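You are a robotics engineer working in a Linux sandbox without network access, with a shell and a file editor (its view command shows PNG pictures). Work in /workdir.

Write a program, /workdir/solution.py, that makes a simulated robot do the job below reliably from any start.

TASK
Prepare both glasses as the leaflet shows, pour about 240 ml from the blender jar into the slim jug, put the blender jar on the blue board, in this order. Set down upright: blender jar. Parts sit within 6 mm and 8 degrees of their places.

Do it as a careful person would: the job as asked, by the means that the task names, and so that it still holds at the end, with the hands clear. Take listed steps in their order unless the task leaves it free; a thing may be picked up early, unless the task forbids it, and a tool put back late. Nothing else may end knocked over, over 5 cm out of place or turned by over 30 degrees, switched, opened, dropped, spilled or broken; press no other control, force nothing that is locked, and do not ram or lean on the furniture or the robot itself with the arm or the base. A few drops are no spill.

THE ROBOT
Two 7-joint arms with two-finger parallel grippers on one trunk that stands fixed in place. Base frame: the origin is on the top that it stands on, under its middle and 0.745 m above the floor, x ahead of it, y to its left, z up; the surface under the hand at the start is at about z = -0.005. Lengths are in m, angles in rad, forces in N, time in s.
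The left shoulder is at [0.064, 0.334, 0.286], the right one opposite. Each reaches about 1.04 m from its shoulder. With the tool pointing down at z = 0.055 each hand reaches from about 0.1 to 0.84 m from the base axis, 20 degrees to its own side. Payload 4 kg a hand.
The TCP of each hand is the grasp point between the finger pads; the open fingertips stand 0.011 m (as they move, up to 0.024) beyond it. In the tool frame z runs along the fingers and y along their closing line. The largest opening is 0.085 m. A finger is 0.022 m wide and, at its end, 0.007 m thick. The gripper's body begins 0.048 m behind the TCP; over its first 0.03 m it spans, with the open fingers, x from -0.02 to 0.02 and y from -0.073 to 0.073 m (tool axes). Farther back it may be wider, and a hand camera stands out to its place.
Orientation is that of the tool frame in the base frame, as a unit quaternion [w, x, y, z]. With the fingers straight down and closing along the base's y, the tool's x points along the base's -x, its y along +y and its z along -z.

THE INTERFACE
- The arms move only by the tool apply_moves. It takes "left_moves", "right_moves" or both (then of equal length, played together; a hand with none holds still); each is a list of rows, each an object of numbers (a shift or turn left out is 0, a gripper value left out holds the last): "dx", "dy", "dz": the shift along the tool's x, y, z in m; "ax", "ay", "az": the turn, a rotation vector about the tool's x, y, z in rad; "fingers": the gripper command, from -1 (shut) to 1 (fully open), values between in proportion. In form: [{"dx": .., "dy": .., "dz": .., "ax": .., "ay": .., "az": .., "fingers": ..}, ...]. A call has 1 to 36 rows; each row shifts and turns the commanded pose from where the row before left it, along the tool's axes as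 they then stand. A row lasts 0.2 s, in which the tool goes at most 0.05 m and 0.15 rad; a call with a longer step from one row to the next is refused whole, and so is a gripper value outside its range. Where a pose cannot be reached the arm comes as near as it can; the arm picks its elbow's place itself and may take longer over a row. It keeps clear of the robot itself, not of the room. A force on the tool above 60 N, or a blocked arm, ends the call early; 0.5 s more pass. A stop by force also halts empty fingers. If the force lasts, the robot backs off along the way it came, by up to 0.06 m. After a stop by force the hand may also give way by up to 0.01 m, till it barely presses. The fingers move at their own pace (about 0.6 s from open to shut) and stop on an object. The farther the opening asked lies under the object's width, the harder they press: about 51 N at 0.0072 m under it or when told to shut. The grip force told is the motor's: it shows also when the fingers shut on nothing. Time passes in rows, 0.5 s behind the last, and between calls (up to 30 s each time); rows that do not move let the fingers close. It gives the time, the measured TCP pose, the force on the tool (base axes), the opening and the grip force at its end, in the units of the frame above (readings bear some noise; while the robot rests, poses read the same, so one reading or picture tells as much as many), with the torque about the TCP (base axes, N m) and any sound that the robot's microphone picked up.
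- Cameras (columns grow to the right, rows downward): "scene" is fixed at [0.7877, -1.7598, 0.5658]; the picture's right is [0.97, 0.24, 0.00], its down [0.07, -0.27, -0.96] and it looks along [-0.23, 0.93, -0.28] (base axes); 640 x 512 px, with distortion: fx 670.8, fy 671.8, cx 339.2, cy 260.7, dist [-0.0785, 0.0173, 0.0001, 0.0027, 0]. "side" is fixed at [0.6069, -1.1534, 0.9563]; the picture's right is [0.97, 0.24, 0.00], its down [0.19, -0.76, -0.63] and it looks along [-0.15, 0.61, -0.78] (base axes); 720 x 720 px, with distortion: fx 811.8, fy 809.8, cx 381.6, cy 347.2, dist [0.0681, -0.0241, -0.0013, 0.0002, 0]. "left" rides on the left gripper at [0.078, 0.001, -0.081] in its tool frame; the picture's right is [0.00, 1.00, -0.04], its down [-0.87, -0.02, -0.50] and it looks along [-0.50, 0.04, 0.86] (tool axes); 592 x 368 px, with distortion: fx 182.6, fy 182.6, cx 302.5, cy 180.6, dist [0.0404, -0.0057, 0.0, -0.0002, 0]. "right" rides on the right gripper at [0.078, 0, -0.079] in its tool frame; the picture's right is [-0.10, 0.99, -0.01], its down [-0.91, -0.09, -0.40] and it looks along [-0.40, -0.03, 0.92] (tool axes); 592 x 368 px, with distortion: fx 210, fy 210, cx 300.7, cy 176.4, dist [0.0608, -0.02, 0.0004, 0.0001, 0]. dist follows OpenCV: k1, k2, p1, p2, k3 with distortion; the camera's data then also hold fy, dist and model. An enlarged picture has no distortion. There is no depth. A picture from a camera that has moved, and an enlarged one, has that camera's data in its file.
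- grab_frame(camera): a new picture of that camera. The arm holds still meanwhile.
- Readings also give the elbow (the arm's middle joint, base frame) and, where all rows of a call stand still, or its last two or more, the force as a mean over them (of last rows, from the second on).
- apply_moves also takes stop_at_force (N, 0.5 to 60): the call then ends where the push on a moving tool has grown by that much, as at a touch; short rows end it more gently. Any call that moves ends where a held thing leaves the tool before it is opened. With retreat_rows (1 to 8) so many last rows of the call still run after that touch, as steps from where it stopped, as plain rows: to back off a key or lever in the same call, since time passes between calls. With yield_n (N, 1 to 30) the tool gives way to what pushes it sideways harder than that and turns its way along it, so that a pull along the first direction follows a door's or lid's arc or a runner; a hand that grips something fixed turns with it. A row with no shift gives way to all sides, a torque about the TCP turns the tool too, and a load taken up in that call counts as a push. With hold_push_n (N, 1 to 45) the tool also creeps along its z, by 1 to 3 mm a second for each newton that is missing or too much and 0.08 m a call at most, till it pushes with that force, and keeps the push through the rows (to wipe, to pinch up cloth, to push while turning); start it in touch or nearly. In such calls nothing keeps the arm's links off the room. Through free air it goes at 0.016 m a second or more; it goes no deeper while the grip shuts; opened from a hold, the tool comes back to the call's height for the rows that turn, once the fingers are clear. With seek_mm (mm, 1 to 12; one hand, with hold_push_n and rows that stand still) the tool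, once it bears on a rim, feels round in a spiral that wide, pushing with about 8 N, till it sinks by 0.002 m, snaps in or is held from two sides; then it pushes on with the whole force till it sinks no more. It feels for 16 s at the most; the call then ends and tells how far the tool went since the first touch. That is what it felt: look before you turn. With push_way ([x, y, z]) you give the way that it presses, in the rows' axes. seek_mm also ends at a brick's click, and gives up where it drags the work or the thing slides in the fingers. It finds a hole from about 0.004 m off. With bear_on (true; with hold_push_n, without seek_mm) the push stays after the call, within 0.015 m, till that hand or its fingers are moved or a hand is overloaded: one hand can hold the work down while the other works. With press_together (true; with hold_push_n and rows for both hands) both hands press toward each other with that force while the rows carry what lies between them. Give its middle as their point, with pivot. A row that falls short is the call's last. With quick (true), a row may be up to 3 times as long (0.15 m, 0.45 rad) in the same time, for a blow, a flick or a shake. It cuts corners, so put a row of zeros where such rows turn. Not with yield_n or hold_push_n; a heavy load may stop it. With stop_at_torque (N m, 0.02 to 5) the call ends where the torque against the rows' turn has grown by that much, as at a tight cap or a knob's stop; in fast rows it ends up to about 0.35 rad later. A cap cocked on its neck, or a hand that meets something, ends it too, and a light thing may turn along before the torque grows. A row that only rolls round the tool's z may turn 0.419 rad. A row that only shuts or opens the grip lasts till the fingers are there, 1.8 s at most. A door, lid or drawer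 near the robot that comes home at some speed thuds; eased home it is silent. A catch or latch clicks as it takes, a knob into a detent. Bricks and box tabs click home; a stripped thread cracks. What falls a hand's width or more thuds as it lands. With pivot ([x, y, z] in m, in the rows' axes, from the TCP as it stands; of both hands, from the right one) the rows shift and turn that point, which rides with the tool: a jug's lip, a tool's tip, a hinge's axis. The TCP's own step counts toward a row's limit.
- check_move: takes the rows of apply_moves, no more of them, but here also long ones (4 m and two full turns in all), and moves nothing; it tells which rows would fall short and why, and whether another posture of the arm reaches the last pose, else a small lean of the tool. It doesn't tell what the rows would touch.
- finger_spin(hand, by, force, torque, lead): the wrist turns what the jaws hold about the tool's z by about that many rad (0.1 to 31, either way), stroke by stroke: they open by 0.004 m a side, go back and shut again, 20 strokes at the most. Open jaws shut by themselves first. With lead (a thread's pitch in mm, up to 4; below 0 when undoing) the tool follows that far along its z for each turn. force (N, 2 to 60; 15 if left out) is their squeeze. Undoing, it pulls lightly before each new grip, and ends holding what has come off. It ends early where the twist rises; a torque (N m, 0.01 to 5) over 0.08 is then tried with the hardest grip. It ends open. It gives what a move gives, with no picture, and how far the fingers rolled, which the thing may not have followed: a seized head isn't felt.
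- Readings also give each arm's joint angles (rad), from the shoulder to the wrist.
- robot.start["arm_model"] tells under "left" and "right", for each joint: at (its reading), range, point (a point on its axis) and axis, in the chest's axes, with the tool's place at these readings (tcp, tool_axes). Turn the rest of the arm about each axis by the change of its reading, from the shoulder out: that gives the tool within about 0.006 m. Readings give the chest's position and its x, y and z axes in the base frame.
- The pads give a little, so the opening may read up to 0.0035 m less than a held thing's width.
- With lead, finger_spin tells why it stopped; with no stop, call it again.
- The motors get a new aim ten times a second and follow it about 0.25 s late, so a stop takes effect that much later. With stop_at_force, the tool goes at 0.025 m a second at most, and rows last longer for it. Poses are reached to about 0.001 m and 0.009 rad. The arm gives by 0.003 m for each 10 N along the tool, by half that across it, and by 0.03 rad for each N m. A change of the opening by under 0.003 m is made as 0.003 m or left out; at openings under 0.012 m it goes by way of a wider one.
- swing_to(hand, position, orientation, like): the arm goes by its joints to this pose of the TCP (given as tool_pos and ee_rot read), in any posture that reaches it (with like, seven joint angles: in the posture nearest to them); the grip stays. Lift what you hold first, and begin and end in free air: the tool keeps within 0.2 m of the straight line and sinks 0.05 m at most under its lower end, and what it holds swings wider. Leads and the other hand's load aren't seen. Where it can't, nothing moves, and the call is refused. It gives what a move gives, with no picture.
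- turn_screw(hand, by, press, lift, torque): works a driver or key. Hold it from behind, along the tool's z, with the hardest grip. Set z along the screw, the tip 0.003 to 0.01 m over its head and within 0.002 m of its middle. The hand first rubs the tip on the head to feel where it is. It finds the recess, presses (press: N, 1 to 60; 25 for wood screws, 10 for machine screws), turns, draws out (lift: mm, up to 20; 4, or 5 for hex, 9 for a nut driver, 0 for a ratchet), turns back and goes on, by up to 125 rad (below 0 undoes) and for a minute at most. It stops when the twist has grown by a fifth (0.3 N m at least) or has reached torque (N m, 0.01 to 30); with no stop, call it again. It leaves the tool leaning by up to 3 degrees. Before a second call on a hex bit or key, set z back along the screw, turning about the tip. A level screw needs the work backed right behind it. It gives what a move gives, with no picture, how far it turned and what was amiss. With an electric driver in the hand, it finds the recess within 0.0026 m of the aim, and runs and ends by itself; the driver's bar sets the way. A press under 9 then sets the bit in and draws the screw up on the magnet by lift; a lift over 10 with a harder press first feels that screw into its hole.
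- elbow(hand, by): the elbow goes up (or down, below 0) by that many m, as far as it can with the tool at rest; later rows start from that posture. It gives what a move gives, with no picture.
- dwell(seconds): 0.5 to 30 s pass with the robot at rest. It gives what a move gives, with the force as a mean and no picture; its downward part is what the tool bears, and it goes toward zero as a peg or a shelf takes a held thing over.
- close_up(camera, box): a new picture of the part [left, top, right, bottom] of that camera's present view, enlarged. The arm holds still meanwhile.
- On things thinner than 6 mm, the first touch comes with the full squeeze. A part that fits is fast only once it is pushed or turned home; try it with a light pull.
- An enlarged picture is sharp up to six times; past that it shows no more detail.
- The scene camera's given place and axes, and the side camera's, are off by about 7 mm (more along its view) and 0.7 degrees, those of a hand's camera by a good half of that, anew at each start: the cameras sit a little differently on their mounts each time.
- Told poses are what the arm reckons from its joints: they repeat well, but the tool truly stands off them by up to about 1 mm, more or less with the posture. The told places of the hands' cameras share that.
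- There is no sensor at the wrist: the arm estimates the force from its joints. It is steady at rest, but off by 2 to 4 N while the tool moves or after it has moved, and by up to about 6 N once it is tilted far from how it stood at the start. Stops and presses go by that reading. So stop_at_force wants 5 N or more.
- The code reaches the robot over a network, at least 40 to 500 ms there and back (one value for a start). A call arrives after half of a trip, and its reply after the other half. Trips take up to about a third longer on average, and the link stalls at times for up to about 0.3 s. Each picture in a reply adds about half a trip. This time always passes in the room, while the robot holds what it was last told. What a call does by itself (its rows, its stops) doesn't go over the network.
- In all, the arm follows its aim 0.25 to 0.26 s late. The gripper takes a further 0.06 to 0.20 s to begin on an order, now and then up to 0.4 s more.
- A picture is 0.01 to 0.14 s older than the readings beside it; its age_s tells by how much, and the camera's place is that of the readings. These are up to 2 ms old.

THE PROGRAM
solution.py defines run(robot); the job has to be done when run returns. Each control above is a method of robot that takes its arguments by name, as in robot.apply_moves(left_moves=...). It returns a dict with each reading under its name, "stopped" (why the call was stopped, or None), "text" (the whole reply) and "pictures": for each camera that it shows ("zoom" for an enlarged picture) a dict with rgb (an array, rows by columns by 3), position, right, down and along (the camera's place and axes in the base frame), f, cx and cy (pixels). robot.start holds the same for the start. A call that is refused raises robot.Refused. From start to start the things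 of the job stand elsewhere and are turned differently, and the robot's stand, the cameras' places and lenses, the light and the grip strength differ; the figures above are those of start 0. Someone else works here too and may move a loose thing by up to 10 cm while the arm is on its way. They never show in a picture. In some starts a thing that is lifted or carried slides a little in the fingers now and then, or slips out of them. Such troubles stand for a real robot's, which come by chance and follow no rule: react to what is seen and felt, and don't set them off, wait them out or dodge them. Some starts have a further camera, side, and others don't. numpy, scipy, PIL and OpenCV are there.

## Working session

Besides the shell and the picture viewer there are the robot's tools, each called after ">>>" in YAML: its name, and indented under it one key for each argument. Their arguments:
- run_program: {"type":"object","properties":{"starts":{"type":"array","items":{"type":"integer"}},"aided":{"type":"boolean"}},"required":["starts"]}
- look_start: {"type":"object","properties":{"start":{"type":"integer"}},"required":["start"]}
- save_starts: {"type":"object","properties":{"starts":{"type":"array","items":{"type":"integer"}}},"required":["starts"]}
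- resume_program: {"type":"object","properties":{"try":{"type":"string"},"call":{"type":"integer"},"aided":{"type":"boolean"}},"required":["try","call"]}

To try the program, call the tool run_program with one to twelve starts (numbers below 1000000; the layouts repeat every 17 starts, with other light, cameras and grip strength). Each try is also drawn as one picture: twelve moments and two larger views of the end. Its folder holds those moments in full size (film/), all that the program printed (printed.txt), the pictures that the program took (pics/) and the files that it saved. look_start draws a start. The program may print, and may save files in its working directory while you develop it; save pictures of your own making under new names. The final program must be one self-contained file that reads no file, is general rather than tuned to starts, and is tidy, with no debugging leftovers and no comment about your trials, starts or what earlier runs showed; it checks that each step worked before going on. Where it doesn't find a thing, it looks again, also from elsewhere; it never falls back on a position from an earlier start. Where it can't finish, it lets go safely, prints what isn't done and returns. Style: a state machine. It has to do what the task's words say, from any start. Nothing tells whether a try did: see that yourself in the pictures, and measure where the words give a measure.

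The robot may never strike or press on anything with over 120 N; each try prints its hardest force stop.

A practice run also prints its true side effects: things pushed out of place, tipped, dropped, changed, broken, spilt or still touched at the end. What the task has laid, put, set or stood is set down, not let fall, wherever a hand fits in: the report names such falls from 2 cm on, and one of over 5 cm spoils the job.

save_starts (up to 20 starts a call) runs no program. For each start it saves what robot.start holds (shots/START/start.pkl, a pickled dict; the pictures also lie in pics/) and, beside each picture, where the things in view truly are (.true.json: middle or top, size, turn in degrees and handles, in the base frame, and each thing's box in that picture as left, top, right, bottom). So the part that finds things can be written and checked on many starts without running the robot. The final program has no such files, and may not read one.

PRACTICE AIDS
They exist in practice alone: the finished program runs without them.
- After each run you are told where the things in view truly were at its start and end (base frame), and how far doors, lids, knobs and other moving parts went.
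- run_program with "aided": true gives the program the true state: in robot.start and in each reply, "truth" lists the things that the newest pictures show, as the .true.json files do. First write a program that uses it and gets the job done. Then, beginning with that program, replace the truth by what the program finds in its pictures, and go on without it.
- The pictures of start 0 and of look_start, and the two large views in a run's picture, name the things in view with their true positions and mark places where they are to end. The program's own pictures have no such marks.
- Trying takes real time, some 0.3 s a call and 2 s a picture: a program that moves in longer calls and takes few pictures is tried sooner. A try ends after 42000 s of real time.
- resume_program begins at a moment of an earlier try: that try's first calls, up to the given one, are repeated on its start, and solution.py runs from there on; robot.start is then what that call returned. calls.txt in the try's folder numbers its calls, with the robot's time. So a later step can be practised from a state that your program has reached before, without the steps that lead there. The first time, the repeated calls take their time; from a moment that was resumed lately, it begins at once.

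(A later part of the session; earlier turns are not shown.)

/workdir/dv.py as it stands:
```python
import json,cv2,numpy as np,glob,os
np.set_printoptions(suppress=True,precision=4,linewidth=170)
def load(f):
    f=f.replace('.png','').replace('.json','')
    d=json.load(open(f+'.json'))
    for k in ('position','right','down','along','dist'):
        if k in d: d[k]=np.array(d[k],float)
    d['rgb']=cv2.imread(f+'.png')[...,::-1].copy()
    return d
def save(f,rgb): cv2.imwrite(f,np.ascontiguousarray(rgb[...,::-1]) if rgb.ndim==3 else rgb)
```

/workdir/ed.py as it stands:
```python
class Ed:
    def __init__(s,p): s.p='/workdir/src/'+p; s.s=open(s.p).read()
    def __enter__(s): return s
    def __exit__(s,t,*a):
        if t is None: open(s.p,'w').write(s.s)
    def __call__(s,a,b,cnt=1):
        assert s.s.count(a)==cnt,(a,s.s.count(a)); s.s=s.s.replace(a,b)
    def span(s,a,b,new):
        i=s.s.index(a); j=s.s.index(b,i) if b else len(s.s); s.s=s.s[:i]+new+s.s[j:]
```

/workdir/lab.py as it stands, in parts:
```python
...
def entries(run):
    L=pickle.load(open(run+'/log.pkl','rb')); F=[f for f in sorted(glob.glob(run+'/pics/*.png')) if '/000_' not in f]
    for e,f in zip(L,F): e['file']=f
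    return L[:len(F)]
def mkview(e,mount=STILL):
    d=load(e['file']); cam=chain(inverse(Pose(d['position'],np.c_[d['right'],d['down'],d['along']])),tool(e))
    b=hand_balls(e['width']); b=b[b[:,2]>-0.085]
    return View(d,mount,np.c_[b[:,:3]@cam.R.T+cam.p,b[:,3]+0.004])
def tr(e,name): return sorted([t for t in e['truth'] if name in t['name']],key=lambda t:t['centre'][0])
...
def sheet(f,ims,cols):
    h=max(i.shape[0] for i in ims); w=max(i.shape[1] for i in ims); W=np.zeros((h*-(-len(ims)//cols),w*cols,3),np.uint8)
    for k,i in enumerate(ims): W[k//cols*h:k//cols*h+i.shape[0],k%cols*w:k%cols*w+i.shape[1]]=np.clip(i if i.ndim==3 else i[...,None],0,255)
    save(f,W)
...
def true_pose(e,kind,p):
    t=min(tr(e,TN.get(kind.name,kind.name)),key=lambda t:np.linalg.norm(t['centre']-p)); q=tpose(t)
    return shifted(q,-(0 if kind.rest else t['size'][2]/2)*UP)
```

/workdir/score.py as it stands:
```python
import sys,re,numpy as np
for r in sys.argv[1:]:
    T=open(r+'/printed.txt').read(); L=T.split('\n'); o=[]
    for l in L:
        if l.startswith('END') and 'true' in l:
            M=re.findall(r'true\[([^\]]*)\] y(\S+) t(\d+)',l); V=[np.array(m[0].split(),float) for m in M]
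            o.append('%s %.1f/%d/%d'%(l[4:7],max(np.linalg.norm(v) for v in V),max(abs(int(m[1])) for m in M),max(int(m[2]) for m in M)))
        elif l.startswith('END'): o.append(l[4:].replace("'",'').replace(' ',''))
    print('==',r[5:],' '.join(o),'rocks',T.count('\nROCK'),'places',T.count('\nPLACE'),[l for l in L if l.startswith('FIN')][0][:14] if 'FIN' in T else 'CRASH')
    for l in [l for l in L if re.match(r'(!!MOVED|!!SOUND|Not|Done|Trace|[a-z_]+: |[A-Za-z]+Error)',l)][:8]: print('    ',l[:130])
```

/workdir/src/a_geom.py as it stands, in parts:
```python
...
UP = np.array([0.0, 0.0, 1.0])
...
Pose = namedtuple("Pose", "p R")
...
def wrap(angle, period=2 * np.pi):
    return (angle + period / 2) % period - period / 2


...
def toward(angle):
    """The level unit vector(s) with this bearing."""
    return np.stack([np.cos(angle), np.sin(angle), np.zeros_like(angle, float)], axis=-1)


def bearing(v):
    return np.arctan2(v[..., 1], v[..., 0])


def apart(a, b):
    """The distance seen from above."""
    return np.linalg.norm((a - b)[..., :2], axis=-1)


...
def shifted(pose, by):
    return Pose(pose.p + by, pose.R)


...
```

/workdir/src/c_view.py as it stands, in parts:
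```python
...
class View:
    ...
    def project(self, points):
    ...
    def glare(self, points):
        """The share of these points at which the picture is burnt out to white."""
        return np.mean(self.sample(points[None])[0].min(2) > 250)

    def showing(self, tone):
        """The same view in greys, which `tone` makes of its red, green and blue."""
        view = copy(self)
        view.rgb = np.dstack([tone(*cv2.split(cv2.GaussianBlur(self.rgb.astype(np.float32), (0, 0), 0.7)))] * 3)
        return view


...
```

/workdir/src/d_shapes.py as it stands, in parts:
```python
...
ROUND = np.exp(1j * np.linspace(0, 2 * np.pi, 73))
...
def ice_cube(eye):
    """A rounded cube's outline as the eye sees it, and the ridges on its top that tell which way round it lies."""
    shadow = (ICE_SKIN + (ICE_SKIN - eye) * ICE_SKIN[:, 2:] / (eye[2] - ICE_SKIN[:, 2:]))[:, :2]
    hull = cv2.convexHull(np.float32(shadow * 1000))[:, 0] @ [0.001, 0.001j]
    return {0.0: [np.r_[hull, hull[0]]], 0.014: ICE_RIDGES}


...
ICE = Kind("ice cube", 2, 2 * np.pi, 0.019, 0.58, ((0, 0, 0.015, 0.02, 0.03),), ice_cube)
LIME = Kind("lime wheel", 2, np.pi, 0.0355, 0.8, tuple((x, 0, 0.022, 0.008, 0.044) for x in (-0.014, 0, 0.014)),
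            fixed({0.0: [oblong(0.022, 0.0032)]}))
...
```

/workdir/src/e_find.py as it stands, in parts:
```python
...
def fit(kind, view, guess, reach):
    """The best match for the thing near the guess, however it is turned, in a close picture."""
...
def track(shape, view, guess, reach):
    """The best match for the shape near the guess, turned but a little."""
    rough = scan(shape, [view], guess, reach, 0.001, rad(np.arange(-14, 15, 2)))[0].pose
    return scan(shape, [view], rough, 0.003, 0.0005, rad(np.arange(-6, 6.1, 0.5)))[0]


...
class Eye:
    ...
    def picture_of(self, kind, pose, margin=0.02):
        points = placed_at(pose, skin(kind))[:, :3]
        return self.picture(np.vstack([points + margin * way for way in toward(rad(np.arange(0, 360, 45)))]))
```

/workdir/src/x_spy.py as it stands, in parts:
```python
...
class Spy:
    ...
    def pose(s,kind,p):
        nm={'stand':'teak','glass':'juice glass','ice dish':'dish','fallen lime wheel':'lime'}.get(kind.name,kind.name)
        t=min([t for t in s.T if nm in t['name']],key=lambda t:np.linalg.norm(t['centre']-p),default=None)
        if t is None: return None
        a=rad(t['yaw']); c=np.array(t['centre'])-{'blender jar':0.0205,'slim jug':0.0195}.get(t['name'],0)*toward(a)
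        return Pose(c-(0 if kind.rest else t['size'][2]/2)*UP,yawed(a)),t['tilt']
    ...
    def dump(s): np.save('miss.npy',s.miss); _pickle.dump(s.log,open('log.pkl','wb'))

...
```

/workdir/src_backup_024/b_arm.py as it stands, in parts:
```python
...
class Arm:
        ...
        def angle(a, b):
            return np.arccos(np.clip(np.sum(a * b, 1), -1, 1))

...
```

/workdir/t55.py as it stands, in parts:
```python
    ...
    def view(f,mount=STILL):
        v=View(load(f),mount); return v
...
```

>>> run_program:
  starts: [301]
  aided: true

```text
start 301: the program ran to its end; ended at 1131 s after 430 calls; force stops 0; side effects: none; picture: runs/051_start301/film.png
truly, at the start (base frame, m): teak glass stand middle [0.466, -0.559, 0.017], turned -54.0 degrees; steel glass saucer middle [0.329, -0.613, 0.018], turned -71.0 degrees; juice glass middle [0.387, -0.371, 0.048], turned -174.0 degrees; big ice cube middle [0.382, -0.752, 0.028], turned 15.0 degrees; lime wheel middle [0.25, -0.375, 0.043], turned -139.0 degrees; steel glass saucer middle [0.216, -0.498, 0.018], turned 100.0 degrees; juice glass middle [0.557, -0.77, 0.048], turned 60.0 degrees; big ice cube middle [0.408, -0.683, 0.028], turned -49.0 degrees; lime wheel middle [0.294, -0.337, 0.043], turned -139.0 degrees; blender jar middle [0.67, -0.688, 0.065], turned -109.0 degrees; slim jug middle [0.599, -0.531, 0.077], turned 179.0 degrees; blue board middle [0.45, -0.586, 0.003], turned -49.0 degrees; basket middle [0.438, 0.057, 0.012], turned 131.0 degrees; small steel cup middle [0.272, -0.356, 0.028], turned -49.0 degrees
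truly, at the end (base frame, m): teak glass stand middle [0.466, -0.559, 0.017], turned -54.0 degrees; steel glass saucer middle [0.503, -0.61, 0.03], turned -61.0 degrees; juice glass middle [0.431, -0.509, 0.064], turned 166.0 degrees; big ice cube middle [0.432, -0.511, 0.044], turned -56.0 degrees; lime wheel middle [0.427, -0.475, 0.099], turned 96.0 degrees; steel glass saucer middle [0.43, -0.51, 0.03], turned 66.0 degrees; juice glass middle [0.504, -0.608, 0.064], turned 106.0 degrees; big ice cube middle [0.502, -0.608, 0.044], turned -53.0 degrees; lime wheel middle [0.535, -0.623, 0.099], turned 156.0 degrees; blender jar middle [0.618, -0.704, 0.065], turned -141.0 degrees; slim jug middle [0.599, -0.531, 0.077], turned 179.0 degrees; blue board middle [0.45, -0.586, 0.003], turned -49.0 degrees; oval ice dish middle [0.392, -0.717, 0.015], turned 73.0 degrees; small steel cup middle [0.272, -0.356, 0.028], turned -49.0 degrees; juice leaflet middle [0.675, -0.334, 0.129], turned -40.0 degrees; coffee filter leaflet middle [0.251, 0.403, 0.129], turned -49.0 degrees
truly, parts that move: yellow sweet box right front ear turns from 90 (shut) to 0 (open) degrees: -0 at the start, -0 to -0 on the way, -0 at the end; yellow sweet box inner wall turns from 90 (shut) to 0 (open) degrees: 0 at the start, 0 to 0 on the way, 0 at the end
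```

```bash
cd /workdir && python score.py runs/051_* | cut -c1-200; grep -E '^[A-Za-z]|ice cube|glare|level|inhand' runs/051_start301/printed.txt | awk '$1+0>=100||$2+0>=100' | sed 's/F \[[^]]*\]//' | tr -s ' ' | cut -c1-90 | awk '{if($2=="glare"){printf "g%s ",$3}else print}' | grep -v 'carry\|lower'
```

```text
== 051_start301 sau 1.2/0/0 gla 2.0/0/0 ice 3.3/2/0 lim 1.4/0/0 [(jar,0,0.065),(jug,0,0.077)] rocks 2 places 8 FIN 430 1130.9
     Done; the jug holds about 245 ml.
g0.58 FETCH 104 t267 ice cube0
g0.45 g0.60 g0.52 g0.11  114 fit ice cube 0.57 [-1.7 8.8] -1 true[1.7 0.2 0.8] y2 t0
g0.49  120 fit ice cube 0.61 [ 5.3 -6.9] 63 true[ 1.8 -0.4 0.8] y1 t0
 122 fit ice cube 0.77 [ 0.4 -1.8] 2 true[1.4 1.3 0.8] y-0 t0
PLACE 124 t329 ice cube0
g0.51  135 fit ice cube 0.55 [ 3.1 -0.3] -1 true[0.5 0.4 0.8] y-2 t0
 135 track ice cube 0.56 [-0. -0.] -0.9 true[0.6 0.4 0.8] y-1 t0
g0.75 g0.12  140 fit ice cube 0.57 [ 3.3 -0.6] -1 true[0.1 0.7 0.8] y-1 t0
 140 track ice cube 0.56 [0. 0.] -1.1 true[0.1 0.7 0.8] y-1 t0
g0.58 g0.18 g0.29 g0.11  149 fit ice cube 0.62 [ 2.8 -0. ] -4 true[-1. 0. 0.8] y2 t0
 149 track ice cube 0.60 [-0.1 -0. ] -3.4 true[-1. 0.1 0.8] y1 t0
g0.44 FETCH 154 t407 ice cube1
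 170 survey stand:1 blender jar:1 ice dish:1 slim jug:2 lime wheel:3 lime wheel:6 ice cube
g0.48 g0.60 g0.45  180 fit ice cube 0.39 [17. 10.9] -73 true[-60. -29.6 0.8] y73 t0
g0.63 g0.60 g0.36  188 fit ice cube 0.87 [-0.7 9. ] 2 true[0.6 0.1 0.8] y-1 t0
 190 fit ice cube 0.70 [ 0.5 -1.2] -0 true[0.1 1.4 0.8] y-1 t0
PLACE 192 t501 ice cube1
g0.41 g0.45 g0.26  207 fit ice cube 0.63 [ 1.4 -0.4] 0 true[0.9 1.4 0.8] y0 t0
 207 track ice cube 0.64 [-0. 0.] 0.4 true[0.9 1.3 0.8] y0 t0
ROCK 207 t538 ice cube1
g0.55 g0.97 g0.37  218 fit ice cube 0.59 [ 1.2 -0.6] -0 true[0.9 1.2 0.8] y1 t0
 218 track ice cube 0.59 [0. 0.] -0.3 true[0.9 1.2 0.8] y1 t0
 224 track ice cube 0.81 [3.3 1. ] -0.3 true[-1.2 -0.3 0.8] y1 t0
 226 track ice cube 0.67 [ 0.4 -0.2] -0.4 true[-1.7 -0.4 0.8] y2 t0
g0.36 g0.42 g0.26  239 fit ice cube 0.59 [-1.3 -1.2] 1 true[1.2 1.3 0.8] y0 t0
 239 track ice cube 0.62 [-0.1 -0. ] 0.8 true[1.3 1.3 0.8] y-0 t0
FETCH 242 t617 lime wheel0
PLACE 248 t632 lime wheel0
FETCH 260 t663 lime wheel1
PLACE 266 t680 lime wheel1
g0.37 g0.55 g0.36  292 fit ice cube 0.63 [ 1.8 -11. ] 179 true[ -1.8 -12.1 0.8] y179 t0
 292 track ice cube 0.43 [-0.3 0.4] -6.7 true[ 1. 11.8 0.8] y5 t0
ROCK 292 t741 ice cube0
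g0.58 g0.49 g0.19  299 fit ice cube 0.48 [6.7 0.5] 178 true[4.6 0. 0.8] y180 t0
 299 track ice cube 0.45 [-0.9 -0.2] -3.4 true[-3.7 0.1 0.8] y1 t0
g0.47 g0.62 g0.45  308 fit ice cube 0.58 [ 2.3 -10.4] -173 true[ -3. -11.2 0.8] y171 t0
 308 track ice cube 0.37 [-0. 0.2] 8.4 true[ 3.3 10.9 0.8] y-11 t0
g0.49 g0.59 g0.27  317 fit ice cube 0.85 [2.1 0.4] -1 true[-0.1 0.8 0.8] y-1 t0
 317 track ice cube 0.84 [ 0. -0.] -1.0 true[-0.1 0.8 0.8] y-1 t0
 323 track ice cube 0.55 [2.8 1.3] -2.8 true[ 0. -0.7 0.8] y2 t0
g0.70 g0.67 g0.45  339 fit ice cube 0.58 [ 1.5 -10.7] 179 true[ -1.1 -10.6 0.8] y179 t0
 339 track ice cube 0.45 [-0.3 0.5] -6.7 true[ 0.4 10.2 0.8] y4 t0
g0.70 g0.44 g0.40  352 fit ice cube 0.44 [ 1.5 -10.1] -175 true[ -2.1 -10. 0.8] y173 t0
 352 track ice cube 0.34 [0.8 0.1] 5.5 true[ 1.3 10. 0.8] y-8 t0
g0.63 g0.51 g0.45 g0.19  365 fit ice cube 0.81 [ 1.9 -0.2] -1 true[-0.9 0.5 0.8] y-1 t0
 365 track ice cube 0.83 [ 0. -0.] -1.2 true[-0.9 0.5 0.8] y-1 t0
g0.47 g0.38  372 fit ice cube 0.60 [-2. -1.1] -4 true[-0.2 0.5 0.8] y5 t0
 372 track ice cube 0.56 [-0. -0.1] -4.8 true[-0.2 0.6 0.8] y6 t0
GAUGE 372 t945 
 378 level [0.0898 1.0183] 289 ml
TAKE_JAR 378 t962 
TURN_JAR 389 t1001 
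TAKE_JAR 392 t1009 
LIFT_JAR 402 t1045 
 404 inhand 0.41 sag -0.4 [-0. 1.3 0.9] [(0, array([-0.3, -0.9, -0.5]))]
AIM_JAR 404 t1047 
 407 inhand 0.42 sag 0.2 [-0.1 -0.2 -1.1] [(0, array([-0.4, -1.5, -0.2]))]
POUR 407 t1054 
PARK 410 t1072 
GAUGE 415 t1087 
 423 level [0.0344 1.8611] 47 ml
 429 level [0.0967 1.4175] 245 ml
WITHDRAW 429 t1123 
FIN 430 1130.9 121.000344131
```

```bash
cd /workdir; cat > t64.py <<'EOF'
from lab import *
import os,random
from multiprocessing import Pool
def cases():
    C=[]
    for run in sorted(glob.glob('runs/04[1679]_*')+glob.glob('runs/05[1-9]_*')+glob.glob('runs/027_*')):
        for e in entries(run):
            g=e.get('guess')
            if not g or g[0] not in ('glass','ice cube') or e['n']>380: continue
            q=Pose(*g[1:]); reach=0.02
            if g[0]=='glass':
                if e['pos'][2]<0.17: continue
                q=shifted(q,0.019*UP); reach=0.018
            if e['tag']=='rock' and g[0]=='ice cube' and run<'runs/047': continue
            if not tr(e,'ice cube'): continue
            t=true_pose(e,ICE,q.p); d=np.linalg.norm(t.p-q.p)
            if 0.018<d<0.04: continue
            grp='empty' if d>0.03 else 'bright' if run.endswith('301') or run.endswith('207') else 'plain'
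            C.append((grp,e,q,t,reach))
    random.seed(1); random.shuffle(C)
    return sum(([c for c in C if c[0]==k][:n] for k,n in (('bright',200),('plain',70),('empty',30))),[])
def neg(c): return lambda v:v.showing(lambda r,g,b:255+c-(r+g+b)/3)
def neg3(c):
    def f(v): w=copy(v); w.rgb=255.0+c-v.rgb; return w
    return f
def one(c):
    grp,e,q,t,reach=c; v=mkview(e,Pose(*e['mount'])); row=[v.glare(q.p+0.027*toward(np.angle(ROUND)))]
    for f in VAR.values():
        m=f(v,q,reach); row+=[m.score,apart(m.pose.p,t.p)*1000,abs(np.degrees(bearing((t.R.T@m.pose.R)[:,0])))]
    return row
def main():
    C=cases()
    with Pool(2) as p: R=np.array(p.map(one,C))
    G=np.array([c[0] for c in C]); pickle.dump((R,[(c[0],c[1]['file']) for c in C]),open('tmp/ice_eval.pkl','wb'))
    for name,m in (('bright clear',(G=='bright')&(R[:,0]<0.2)),('bright glare',(G=='bright')&(R[:,0]>=0.2)),('plain',G=='plain'),('empty',G=='empty')):
        print(name,m.sum())
        for k,n in enumerate(VAR):
            s,d,a=R[m,1+3*k:4+3*k].T; ok=(d<5.5)&(a<7); qu=(d<5.5)&~ok&(abs(wrap(a,90))<7); bad=~ok&~qu
            print('  %-8s'%n,'ok',ok.sum(),np.percentile(s[ok],[0,10,50]).round(2) if ok.any() else '','%.1fmm %.1fdeg'%(d[ok].mean(),a[ok].mean()) if ok.any() else '','quarter',qu.sum(),np.sort(s[qu])[::-1][:3].round(2),'bad',bad.sum(),np.sort(s[bad])[::-1][:3].round(2))
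def toned(t): return lambda v,q,r:fit(ICE,t(v),q,r)
if __name__=='__main__':
    VAR={'now':toned(lambda v:v),'neg0':toned(neg(0)),'neg3_0':toned(neg3(0)),'neg3_40':toned(neg3(40))}
    main()
EOF
export OMP_NUM_THREADS=1; time timeout 570 python t64.py
```

```text
bright clear 79
  now      ok 70 [0.55 0.64 0.98] 1.0mm 0.5deg quarter 2 [0.58 0.48] bad 7 [0.64 0.58 0.57]
  neg0     ok 73 [0.64 0.7  1.02] 1.0mm 0.8deg quarter 3 [0.94 0.66 0.66] bad 3 [0.71 0.69 0.57]
  neg3_0   ok 75 [0.66 0.73 1.06] 1.0mm 0.7deg quarter 3 [0.97 0.7  0.66] bad 1 [0.75]
  neg3_40  ok 74 [0.63 0.74 1.06] 1.0mm 0.6deg quarter 3 [0.89 0.68 0.64] bad 2 [0.74 0.58]
bright glare 88
  now      ok 50 [0.37 0.53 0.67] 1.3mm 1.1deg quarter 7 [0.62 0.57 0.53] bad 31 [0.63 0.61 0.47]
  neg0     ok 60 [0.63 0.68 0.85] 1.2mm 0.9deg quarter 11 [0.86 0.77 0.76] bad 17 [0.75 0.57 0.53]
  neg3_0   ok 60 [0.65 0.69 0.86] 1.2mm 0.8deg quarter 10 [0.87 0.77 0.77] bad 18 [0.75 0.59 0.54]
  neg3_40  ok 63 [0.48 0.6  0.8 ] 1.2mm 1.0deg quarter 7 [0.9  0.75 0.73] bad 18 [0.73 0.62 0.56]
plain 70
  now      ok 69 [0.68 0.74 0.91] 1.3mm 0.5deg quarter 0 [] bad 1 [0.69]
  neg0     ok 70 [0.68 0.82 0.95] 1.3mm 0.6deg quarter 0 [] bad 0 []
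  neg3_0   ok 69 [0.7  0.83 0.98] 1.3mm 0.5deg quarter 0 [] bad 1 [0.81]
  neg3_40  ok 70 [0.7  0.79 0.96] 1.3mm 0.5deg quarter 0 [] bad 0 []
empty 30
  now      ok 0   quarter 0 [] bad 30 [0.34 0.34 0.33]
  neg0     ok 0   quarter 0 [] bad 30 [0.44 0.43 0.38]
  neg3_0   ok 0   quarter 0 [] bad 30 [0.44 0.43 0.38]
  neg3_40  ok 0   quarter 0 [] bad 30 [0.39 0.37 0.35]
real	7m14.018s
user	13m57.905s
sys	0m2.068s
```

```bash
cd /workdir && cat > t65.py <<'EOF'
from t64 import *
R,_=pickle.load(open('tmp/ice_eval.pkl','rb')); C=cases(); ims=[]
def draw(v,pose,col,im):
    for z,ls in ice_cube((v.pose.p-pose.p)@pose.R).items():
        for l in ls: cv2.polylines(im,[np.int32(v.project(pose.p+np.c_[l.real,l.imag,np.full(len(l),z)]@pose.R.T)*16)],False,col,1,cv2.LINE_AA,4)
def crop(v,im,p,r=0.045):
    px=v.project(p); s=r*v.focal[0]/np.linalg.norm(p-v.pose.p)
    return cv2.resize(cv2.getRectSubPix(im,(int(2*s),int(2*s)),tuple(map(float,px))),(280,280),interpolation=cv2.INTER_CUBIC)
for r,(grp,e,q,t,reach) in zip(R,C):
    if (r[7]>0.66 and (r[8]>5.5 or r[9]>7)) and r[0]<0.5:
        v=mkview(e,Pose(*e['mount'])); w=neg3(0)(v); m=fit(ICE,w,q,reach); k=track(ICE.shape,w,t,0.002); im=v.rgb.copy(); draw(v,m.pose,(255,0,0),im)
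        print(e['file'][5:],r[[0,7,8,9]].round(2),'true %.2f'%k.score); ims.append(crop(v,im,t.p))
sheet('tmp/pick.png',ims[:10],5)
EOF
python t65.py
```

```text
049_start301/pics/236_zoom.png [  0.     0.97   2.81 179.85] true 0.89
051_start301/pics/334_zoom.png [  0.04   0.75  12.06 177.37] true 0.75
049_start301/pics/163_zoom.png [ 0.05  0.66  1.24 85.69] true 0.64
049_start301/pics/157_zoom.png [  0.48   0.75   1.83 178.91] true 0.73
051_start301/pics/176_zoom.png [  0.16   0.7    1.91 179.92] true 0.70
051_start301/pics/222_zoom.png [  0.36   0.87   1.81 179.93] true 0.87
051_start301/pics/146_zoom.png [  0.49   0.67   1.76 178.31] true 0.63
027_start12/pics/172_zoom.png [0.   0.81 0.5  7.46] true 0.76
```

View /workdir/tmp/pick.png

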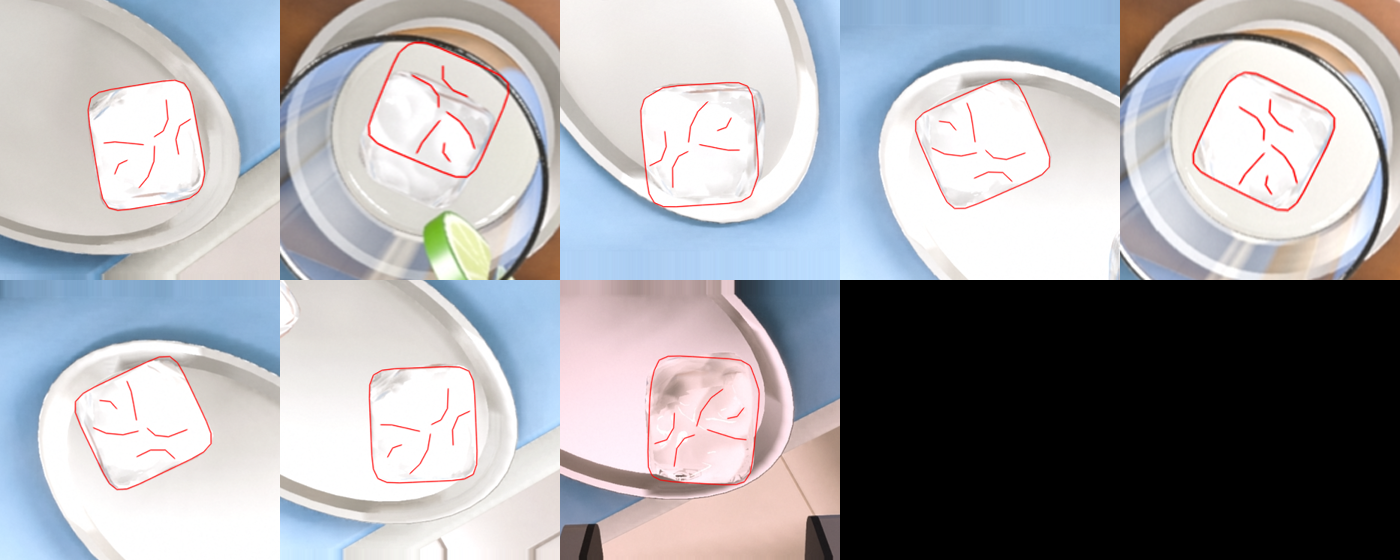

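```bash
cd /workdir && cat > /tmp/e.py <<'EOF'
from ed import Ed
with Ed('c_view.py') as e:
    e('''def grid(frame, half, step):''','''def negative(r, g, b):
    """Brings out faint edges among the highlights."""
    return 255 - (r + g + b) / 3


def grid(frame, half, step):''')
with Ed('e_find.py') as e:
    e('''    views, count = ([view.showing(lime_green)], 1) if kind is LIME else ([view], 3)
''','''    tone = {LIME: lime_green, ICE: negative}.get(kind)
    views, count = [view.showing(tone) if tone else view], 1 if kind is LIME else 3
''')
with Ed('d_shapes.py') as e:
    e('0.019, 0.58, ','0.019, 0.61, ')
with Ed('i_job.py') as e:
    e('track(ICE.shape, view, Pose(seen.pose.p, self.goal.R), 0.002)','track(ICE.shape, view.showing(negative), self.goal, 0.016)')
    e('''            ice, score = track(ICE.shape, self.eye.picture_of(ICE, middle, 0.018), Pose(middle.p, ice.R), 0.014)
''','''            view = self.eye.picture_of(ICE, middle, 0.018).showing(negative)
            ice, score = track(ICE.shape, view, Pose(middle.p, ice.R), 0.014)
''')
EOF
PYTHONPATH=. python /tmp/e.py; ./build.sh src/x_spy.py; awk 'length>120' src/[a-w]_*.py
```

```text
(no output)
```

>>> run_program:
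  starts: [301,304,305,212]
  aided: true

```text
start 301: the program ran to its end; ended at 1505 s after 576 calls; force stops 0; side effects: none; picture: runs/052_start301/film.png
truly, at the start (base frame, m): teak glass stand middle [0.466, -0.559, 0.017], turned -54.0 degrees; steel glass saucer middle [0.329, -0.613, 0.018], turned -71.0 degrees; juice glass middle [0.387, -0.371, 0.048], turned -174.0 degrees; big ice cube middle [0.382, -0.752, 0.028], turned 15.0 degrees; lime wheel middle [0.25, -0.375, 0.043], turned -139.0 degrees; steel glass saucer middle [0.216, -0.498, 0.018], turned 100.0 degrees; juice glass middle [0.557, -0.77, 0.048], turned 60.0 degrees; big ice cube middle [0.408, -0.683, 0.028], turned -49.0 degrees; lime wheel middle [0.294, -0.337, 0.043], turned -139.0 degrees; blender jar middle [0.67, -0.688, 0.065], turned -109.0 degrees; slim jug middle [0.599, -0.531, 0.077], turned 179.0 degrees; blue board middle [0.45, -0.586, 0.003], turned -49.0 degrees; basket middle [0.438, 0.057, 0.012], turned 131.0 degrees; small steel cup middle [0.272, -0.356, 0.028], turned -49.0 degrees
truly, at the end (base frame, m): teak glass stand middle [0.466, -0.559, 0.017], turned -54.0 degrees; steel glass saucer middle [0.502, -0.61, 0.03], turned -75.0 degrees; juice glass middle [0.43, -0.509, 0.064], turned -21.0 degrees; big ice cube middle [0.503, -0.607, 0.044], turned -52.0 degrees; lime wheel middle [0.427, -0.474, 0.099], turned 96.0 degrees; steel glass saucer middle [0.43, -0.509, 0.03], turned 66.0 degrees; juice glass middle [0.504, -0.608, 0.064], turned 106.0 degrees; big ice cube middle [0.43, -0.507, 0.044], turned -52.0 degrees; lime wheel middle [0.536, -0.622, 0.099], turned 156.0 degrees; blender jar middle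 [0.623, -0.666, 0.065], turned -140.0 degrees; slim jug middle [0.599, -0.531, 0.077], turned 179.0 degrees; blue board middle [0.45, -0.586, 0.003], turned -49.0 degrees; oval ice dish middle [0.392, -0.717, 0.015], turned 73.0 degrees; small steel cup middle [0.272, -0.356, 0.028], turned -49.0 degrees; juice leaflet middle [0.675, -0.334, 0.129], turned -40.0 degrees; coffee filter leaflet middle [0.251, 0.403, 0.129], turned -49.0 degrees
truly, parts that move: yellow sweet box right front ear turns from 90 (shut) to 0 (open) degrees: -0 at the start, -0 to -0 on the way, -0 at the end; yellow sweet box inner wall turns from 90 (shut) to 0 (open) degrees: 0 at the start, 0 to 0 on the way, 0 at the end

start 304: the program ran to its end; ended at 705 s after 276 calls; force stops 0; side effects: none; picture: runs/052_start304/film.png
truly, at the start (base frame, m): teak glass stand middle [0.499, -0.56, 0.01], turned -44.0 degrees; steel glass saucer middle [0.359, -0.611, 0.011], turned 178.0 degrees; juice glass middle [0.439, -0.374, 0.041], turned 61.0 degrees; big ice cube middle [0.471, -0.744, 0.021], turned -142.0 degrees; lime wheel middle [0.283, -0.373, 0.038], turned -135.0 degrees; steel glass saucer middle [0.244, -0.484, 0.011], turned -127.0 degrees; juice glass middle [0.595, -0.735, 0.041], turned -144.0 degrees; big ice cube middle [0.418, -0.698, 0.021], turned -54.0 degrees; lime wheel middle [0.323, -0.334, 0.038], turned -135.0 degrees; blender jar middle [0.731, -0.633, 0.059], turned 41.0 degrees; slim jug middle [0.638, -0.518, 0.07], turned 137.0 degrees; blue board middle [0.496, -0.57, -0.004], turned -45.0 degrees; small steel cup middle [0.303, -0.353, 0.022], turned -45.0 degrees; basket middle [0.44, 0.068, 0.005], turned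 136.0 degrees; napkin middle [0.293, -0.084, 0.005], its own corners [[0.312, -0.135, -0.009], [0.219, -0.097, 0.013], [0.237, -0.097, 0.004], [0.387, -0.081, -0.009]], 29% lying open; juice leaflet middle [0.663, -0.28, 0.123], turned -48.0 degrees
truly, at the end (base frame, m): teak glass stand middle [0.499, -0.56, 0.01], turned -44.0 degrees; steel glass saucer middle [0.544, -0.604, 0.023], turned -166.0 degrees; juice glass middle [0.455, -0.517, 0.057], turned 46.0 degrees; big ice cube middle [0.542, -0.603, 0.037], turned -45.0 degrees; lime wheel middle [0.446, -0.483, 0.092], turned 106.0 degrees; steel glass saucer middle [0.455, -0.518, 0.023], turned -140.0 degrees; juice glass middle [0.544, -0.603, 0.057], turned -99.0 degrees; big ice cube middle [0.456, -0.518, 0.037], turned -45.0 degrees; lime wheel middle [0.577, -0.612, 0.092], turned -14.0 degrees; blender jar middle [0.655, -0.685, 0.059], turned -140.0 degrees; slim jug middle [0.638, -0.518, 0.07], turned 137.0 degrees; blue board middle [0.496, -0.57, -0.004], turned -45.0 degrees; oval ice dish middle [0.449, -0.717, 0.008], turned 139.0 degrees; small steel cup middle [0.303, -0.353, 0.022], turned -45.0 degrees; juice leaflet middle [0.663, -0.28, 0.123], turned -48.0 degrees; coffee filter leaflet middle [0.224, 0.398, 0.123], turned -44.0 degrees
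truly, parts that move: yellow sweet box right front ear turns from 90 (shut) to 0 (open) degrees: -0 at the start, -0 to -0 on the way, -0 at the end; yellow sweet box inner wall turns from 90 (shut) to 0 (open) degrees: 0 at the start, 0 to 0 on the way, 0 at the end

start 305: the program ran to its end; ended at 702 s after 288 calls; force stops 0; side effects: none; picture: runs/052_start305/film.png
truly, at the start (base frame, m): teak glass stand middle [0.479, -0.588, 0.018], turned -46.0 degrees; steel glass saucer middle [0.317, -0.626, 0.019], turned -61.0 degrees; juice glass middle [0.397, -0.388, 0.049], turned 89.0 degrees; big ice cube middle [0.384, -0.744, 0.029], turned -103.0 degrees; lime wheel middle [0.251, -0.405, 0.045], turned -136.0 degrees; steel glass saucer middle [0.214, -0.534, 0.019], turned -78.0 degrees; juice glass middle [0.579, -0.806, 0.049], turned 140.0 degrees; big ice cube middle [0.437, -0.753, 0.029], turned -28.0 degrees; lime wheel middle [0.294, -0.363, 0.045], turned -136.0 degrees; blender jar middle [0.692, -0.683, 0.066], turned -109.0 degrees; slim jug middle [0.61, -0.545, 0.078], turned -176.0 degrees; blue board middle [0.464, -0.602, 0.004], turned -46.0 degrees; basket middle [0.438, 0.036, 0.013], turned 133.0 degrees; small steel cup middle [0.273, -0.384, 0.03], turned -46.0 degrees; napkin middle [0.285, -0.11, 0.013], its own corners [[0.302, -0.162, -0.002], [0.21, -0.119, 0.021], [0.228, -0.12, 0.012], [0.378, -0.111, -0.002]], 29% lying open
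truly, at the end (base frame, m): teak glass stand middle [0.479, -0.588, 0.018], turned -46.0 degrees; steel glass saucer middle [0.522, -0.634, 0.031], turned -77.0 degrees; juice glass middle [0.436, -0.544, 0.065], turned 58.0 degrees; big ice cube middle [0.434, -0.546, 0.045], turned -44.0 degrees; lime wheel middle [0.428, -0.509, 0.1], turned 104.0 degrees; steel glass saucer middle [0.435, -0.545, 0.031], turned -93.0 degrees; juice glass middle [0.523, -0.632, 0.065], turned -152.0 degrees; big ice cube middle [0.52, -0.633, 0.045], turned -48.0 degrees; lime wheel middle [0.557, -0.641, 0.1], turned -16.0 degrees; blender jar middle [0.64, -0.707, 0.066], turned -140.0 degrees; slim jug middle [0.61, -0.545, 0.078], turned -176.0 degrees; blue board middle [0.464, -0.602, 0.004], turned -46.0 degrees; oval ice dish middle [0.414, -0.742, 0.016], turned -13.0 degrees; small steel cup middle [0.272, -0.384, 0.03], turned -46.0 degrees; juice leaflet middle [0.689, -0.38, 0.13], turned -47.0 degrees; coffee filter leaflet middle [0.236, 0.374, 0.13], turned -47.0 degrees
truly, parts that move: yellow sweet box right front ear turns from 90 (shut) to 0 (open) degrees: -0 at the start, -0 to -0 on the way, -0 at the end; yellow sweet box inner wall turns from 90 (shut) to 0 (open) degrees: 0 at the start, 0 to 0 on the way, 0 at the end

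start 212: the program ran to its end; ended at 581 s after 245 calls; force stops 0; side effects: none; picture: runs/052_start212/film.png
truly, at the start (base frame, m): teak glass stand middle [0.461, -0.58, 0.016], turned -54.0 degrees; steel glass saucer middle [0.319, -0.628, 0.017], turned 149.0 degrees; juice glass middle [0.381, -0.38, 0.047], turned 123.0 degrees; big ice cube middle [0.388, -0.738, 0.027], turned 9.0 degrees; lime wheel middle [0.234, -0.393, 0.046], turned -138.0 degrees; steel glass saucer middle [0.183, -0.52, 0.017], turned 50.0 degrees; juice glass middle [0.534, -0.771, 0.047], turned 29.0 degrees; big ice cube middle [0.44, -0.744, 0.027], turned 71.0 degrees; lime wheel middle [0.277, -0.355, 0.046], turned -138.0 degrees; blender jar middle [0.67, -0.703, 0.064], turned -48.0 degrees; slim jug middle [0.571, -0.537, 0.076], turned 148.0 degrees; blue board middle [0.436, -0.601, 0.002], turned -48.0 degrees; basket middle [0.415, 0.041, 0.011], turned 132.0 degrees; napkin middle [0.259, -0.1, 0.01], its own corners [[0.274, -0.152, -0.004], [0.183, -0.108, 0.019], [0.202, -0.109, 0.01], [0.352, -0.104, -0.004]], 29% lying open; small steel cup middle [0.256, -0.374, 0.029], turned -48.0 degrees
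truly, at the end (base frame, m): teak glass stand middle [0.461, -0.58, 0.016], turned -54.0 degrees; steel glass saucer middle [0.497, -0.63, 0.029], turned 114.0 degrees; juice glass middle [0.423, -0.528, 0.063], turned 103.0 degrees; big ice cube middle [0.424, -0.529, 0.043], turned -52.0 degrees; lime wheel middle [0.42, -0.493, 0.098], turned 97.0 degrees; steel glass saucer middle [0.423, -0.53, 0.029], turned 15.0 degrees; juice glass middle [0.497, -0.629, 0.063], turned 68.0 degrees; big ice cube middle [0.496, -0.629, 0.043], turned -55.0 degrees; lime wheel middle [0.528, -0.643, 0.098], turned 156.0 degrees; blender jar middle [0.626, -0.699, 0.064], turned -140.0 degrees; slim jug middle [0.571, -0.537, 0.076], turned 148.0 degrees; blue board middle [0.436, -0.601, 0.002], turned -48.0 degrees; oval ice dish middle [0.414, -0.736, 0.014], turned -20.0 degrees; small steel cup middle [0.254, -0.374, 0.029], turned -48.0 degrees; juice leaflet middle [0.642, -0.347, 0.128], turned -53.0 degrees; coffee filter leaflet middle [0.223, 0.385, 0.128], turned -48.0 degrees
truly, parts that move: yellow sweet box right front ear turns from 90 (shut) to 0 (open) degrees: -0 at the start, -0 to -0 on the way, -0 at the end; yellow sweet box inner wall turns from 90 (shut) to 0 (open) degrees: 0 at the start, 0 to 0 on the way, 0 at the end; yellow sweet box wall top turns from 90 (shut) to 0 (open) degrees: -0 at the start, -0 to -0 on the way, -0 at the end
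```

```bash
cd /workdir && ls runs | tail -8 && python score.py runs/052_* 2>&1 | tail -40; cat build.sh; wc -l src/*.py
```

```text
050_start301
050_start304
050_start305
051_start301
052_start212
052_start301
052_start304
052_start305
== 052_start212 sau 1.6/0/0 gla 2.5/0/0 ice 1.9/2/0 lim 3.0/1/0 [(jar,0,0.064),(jug,0,0.076)] rocks 0 places 8 FIN 245 581.4 
     Done; the jug holds about 245 ml.
== 052_start301 sau 1.0/0/0 gla 2.0/0/0 ice 2.2/2/0 lim 2.6/0/0 [(jar,0,0.065),(jug,0,0.077)] rocks 7 places 8 FIN 576 1504.9
     !!MOVED 50 141.1 steel glass saucer [0.329, -0.613, 0.018] -71.0 -> [0.324, -0.583, 0.018] -71.0 0 hand [ 0.2818 -0.6817  0.071 ]
     fetch: the saucer is not where it was
     Done; the jug holds about 241 ml.
== 052_start304 sau 1.3/0/0 gla 0.8/0/0 ice 1.9/1/0 lim 1.6/0/0 [(jug,0,0.07),(jar,0,0.059)] rocks 2 places 8 FIN 276 704.9 
     Done; the jug holds about 241 ml.
== 052_start305 sau 1.9/0/0 gla 1.2/0/0 ice 3.2/2/0 lim 2.4/0/0 [(jar,0,0.066),(jug,0,0.078)] rocks 2 places 8 FIN 288 702.4 
     Done; the jug holds about 246 ml.
#!/bin/sh
# build.sh [dev files...]
cd /workdir; cat src/[a-w]_*.py "$@" > solution.py; python -m py_compile solution.py
   113 src/a_geom.py
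   181 src/b_arm.py
   170 src/c_view.py
    87 src/d_shapes.py
   105 src/e_find.py
    97 src/f_juice.py
   146 src/g_plan.py
   174 src/h_bench.py
   425 src/i_job.py
     4 src/j_run.py
    94 src/x_collect.py
    38 src/x_ice.py
    84 src/x_spy.py
    14 src/y_again.py
     6 src/y_dry.py
    15 src/y_edge.py
    22 src/y_hold.py
     8 src/y_jar.py
    10 src/y_lime.py
    15 src/y_peek.py
     8 src/y_pour.py
    12 src/y_pour2.py
     8 src/y_resume.py
     4 src/y_rock.py
    20 src/y_same.py
    15 src/y_short.py
  1875 total
```

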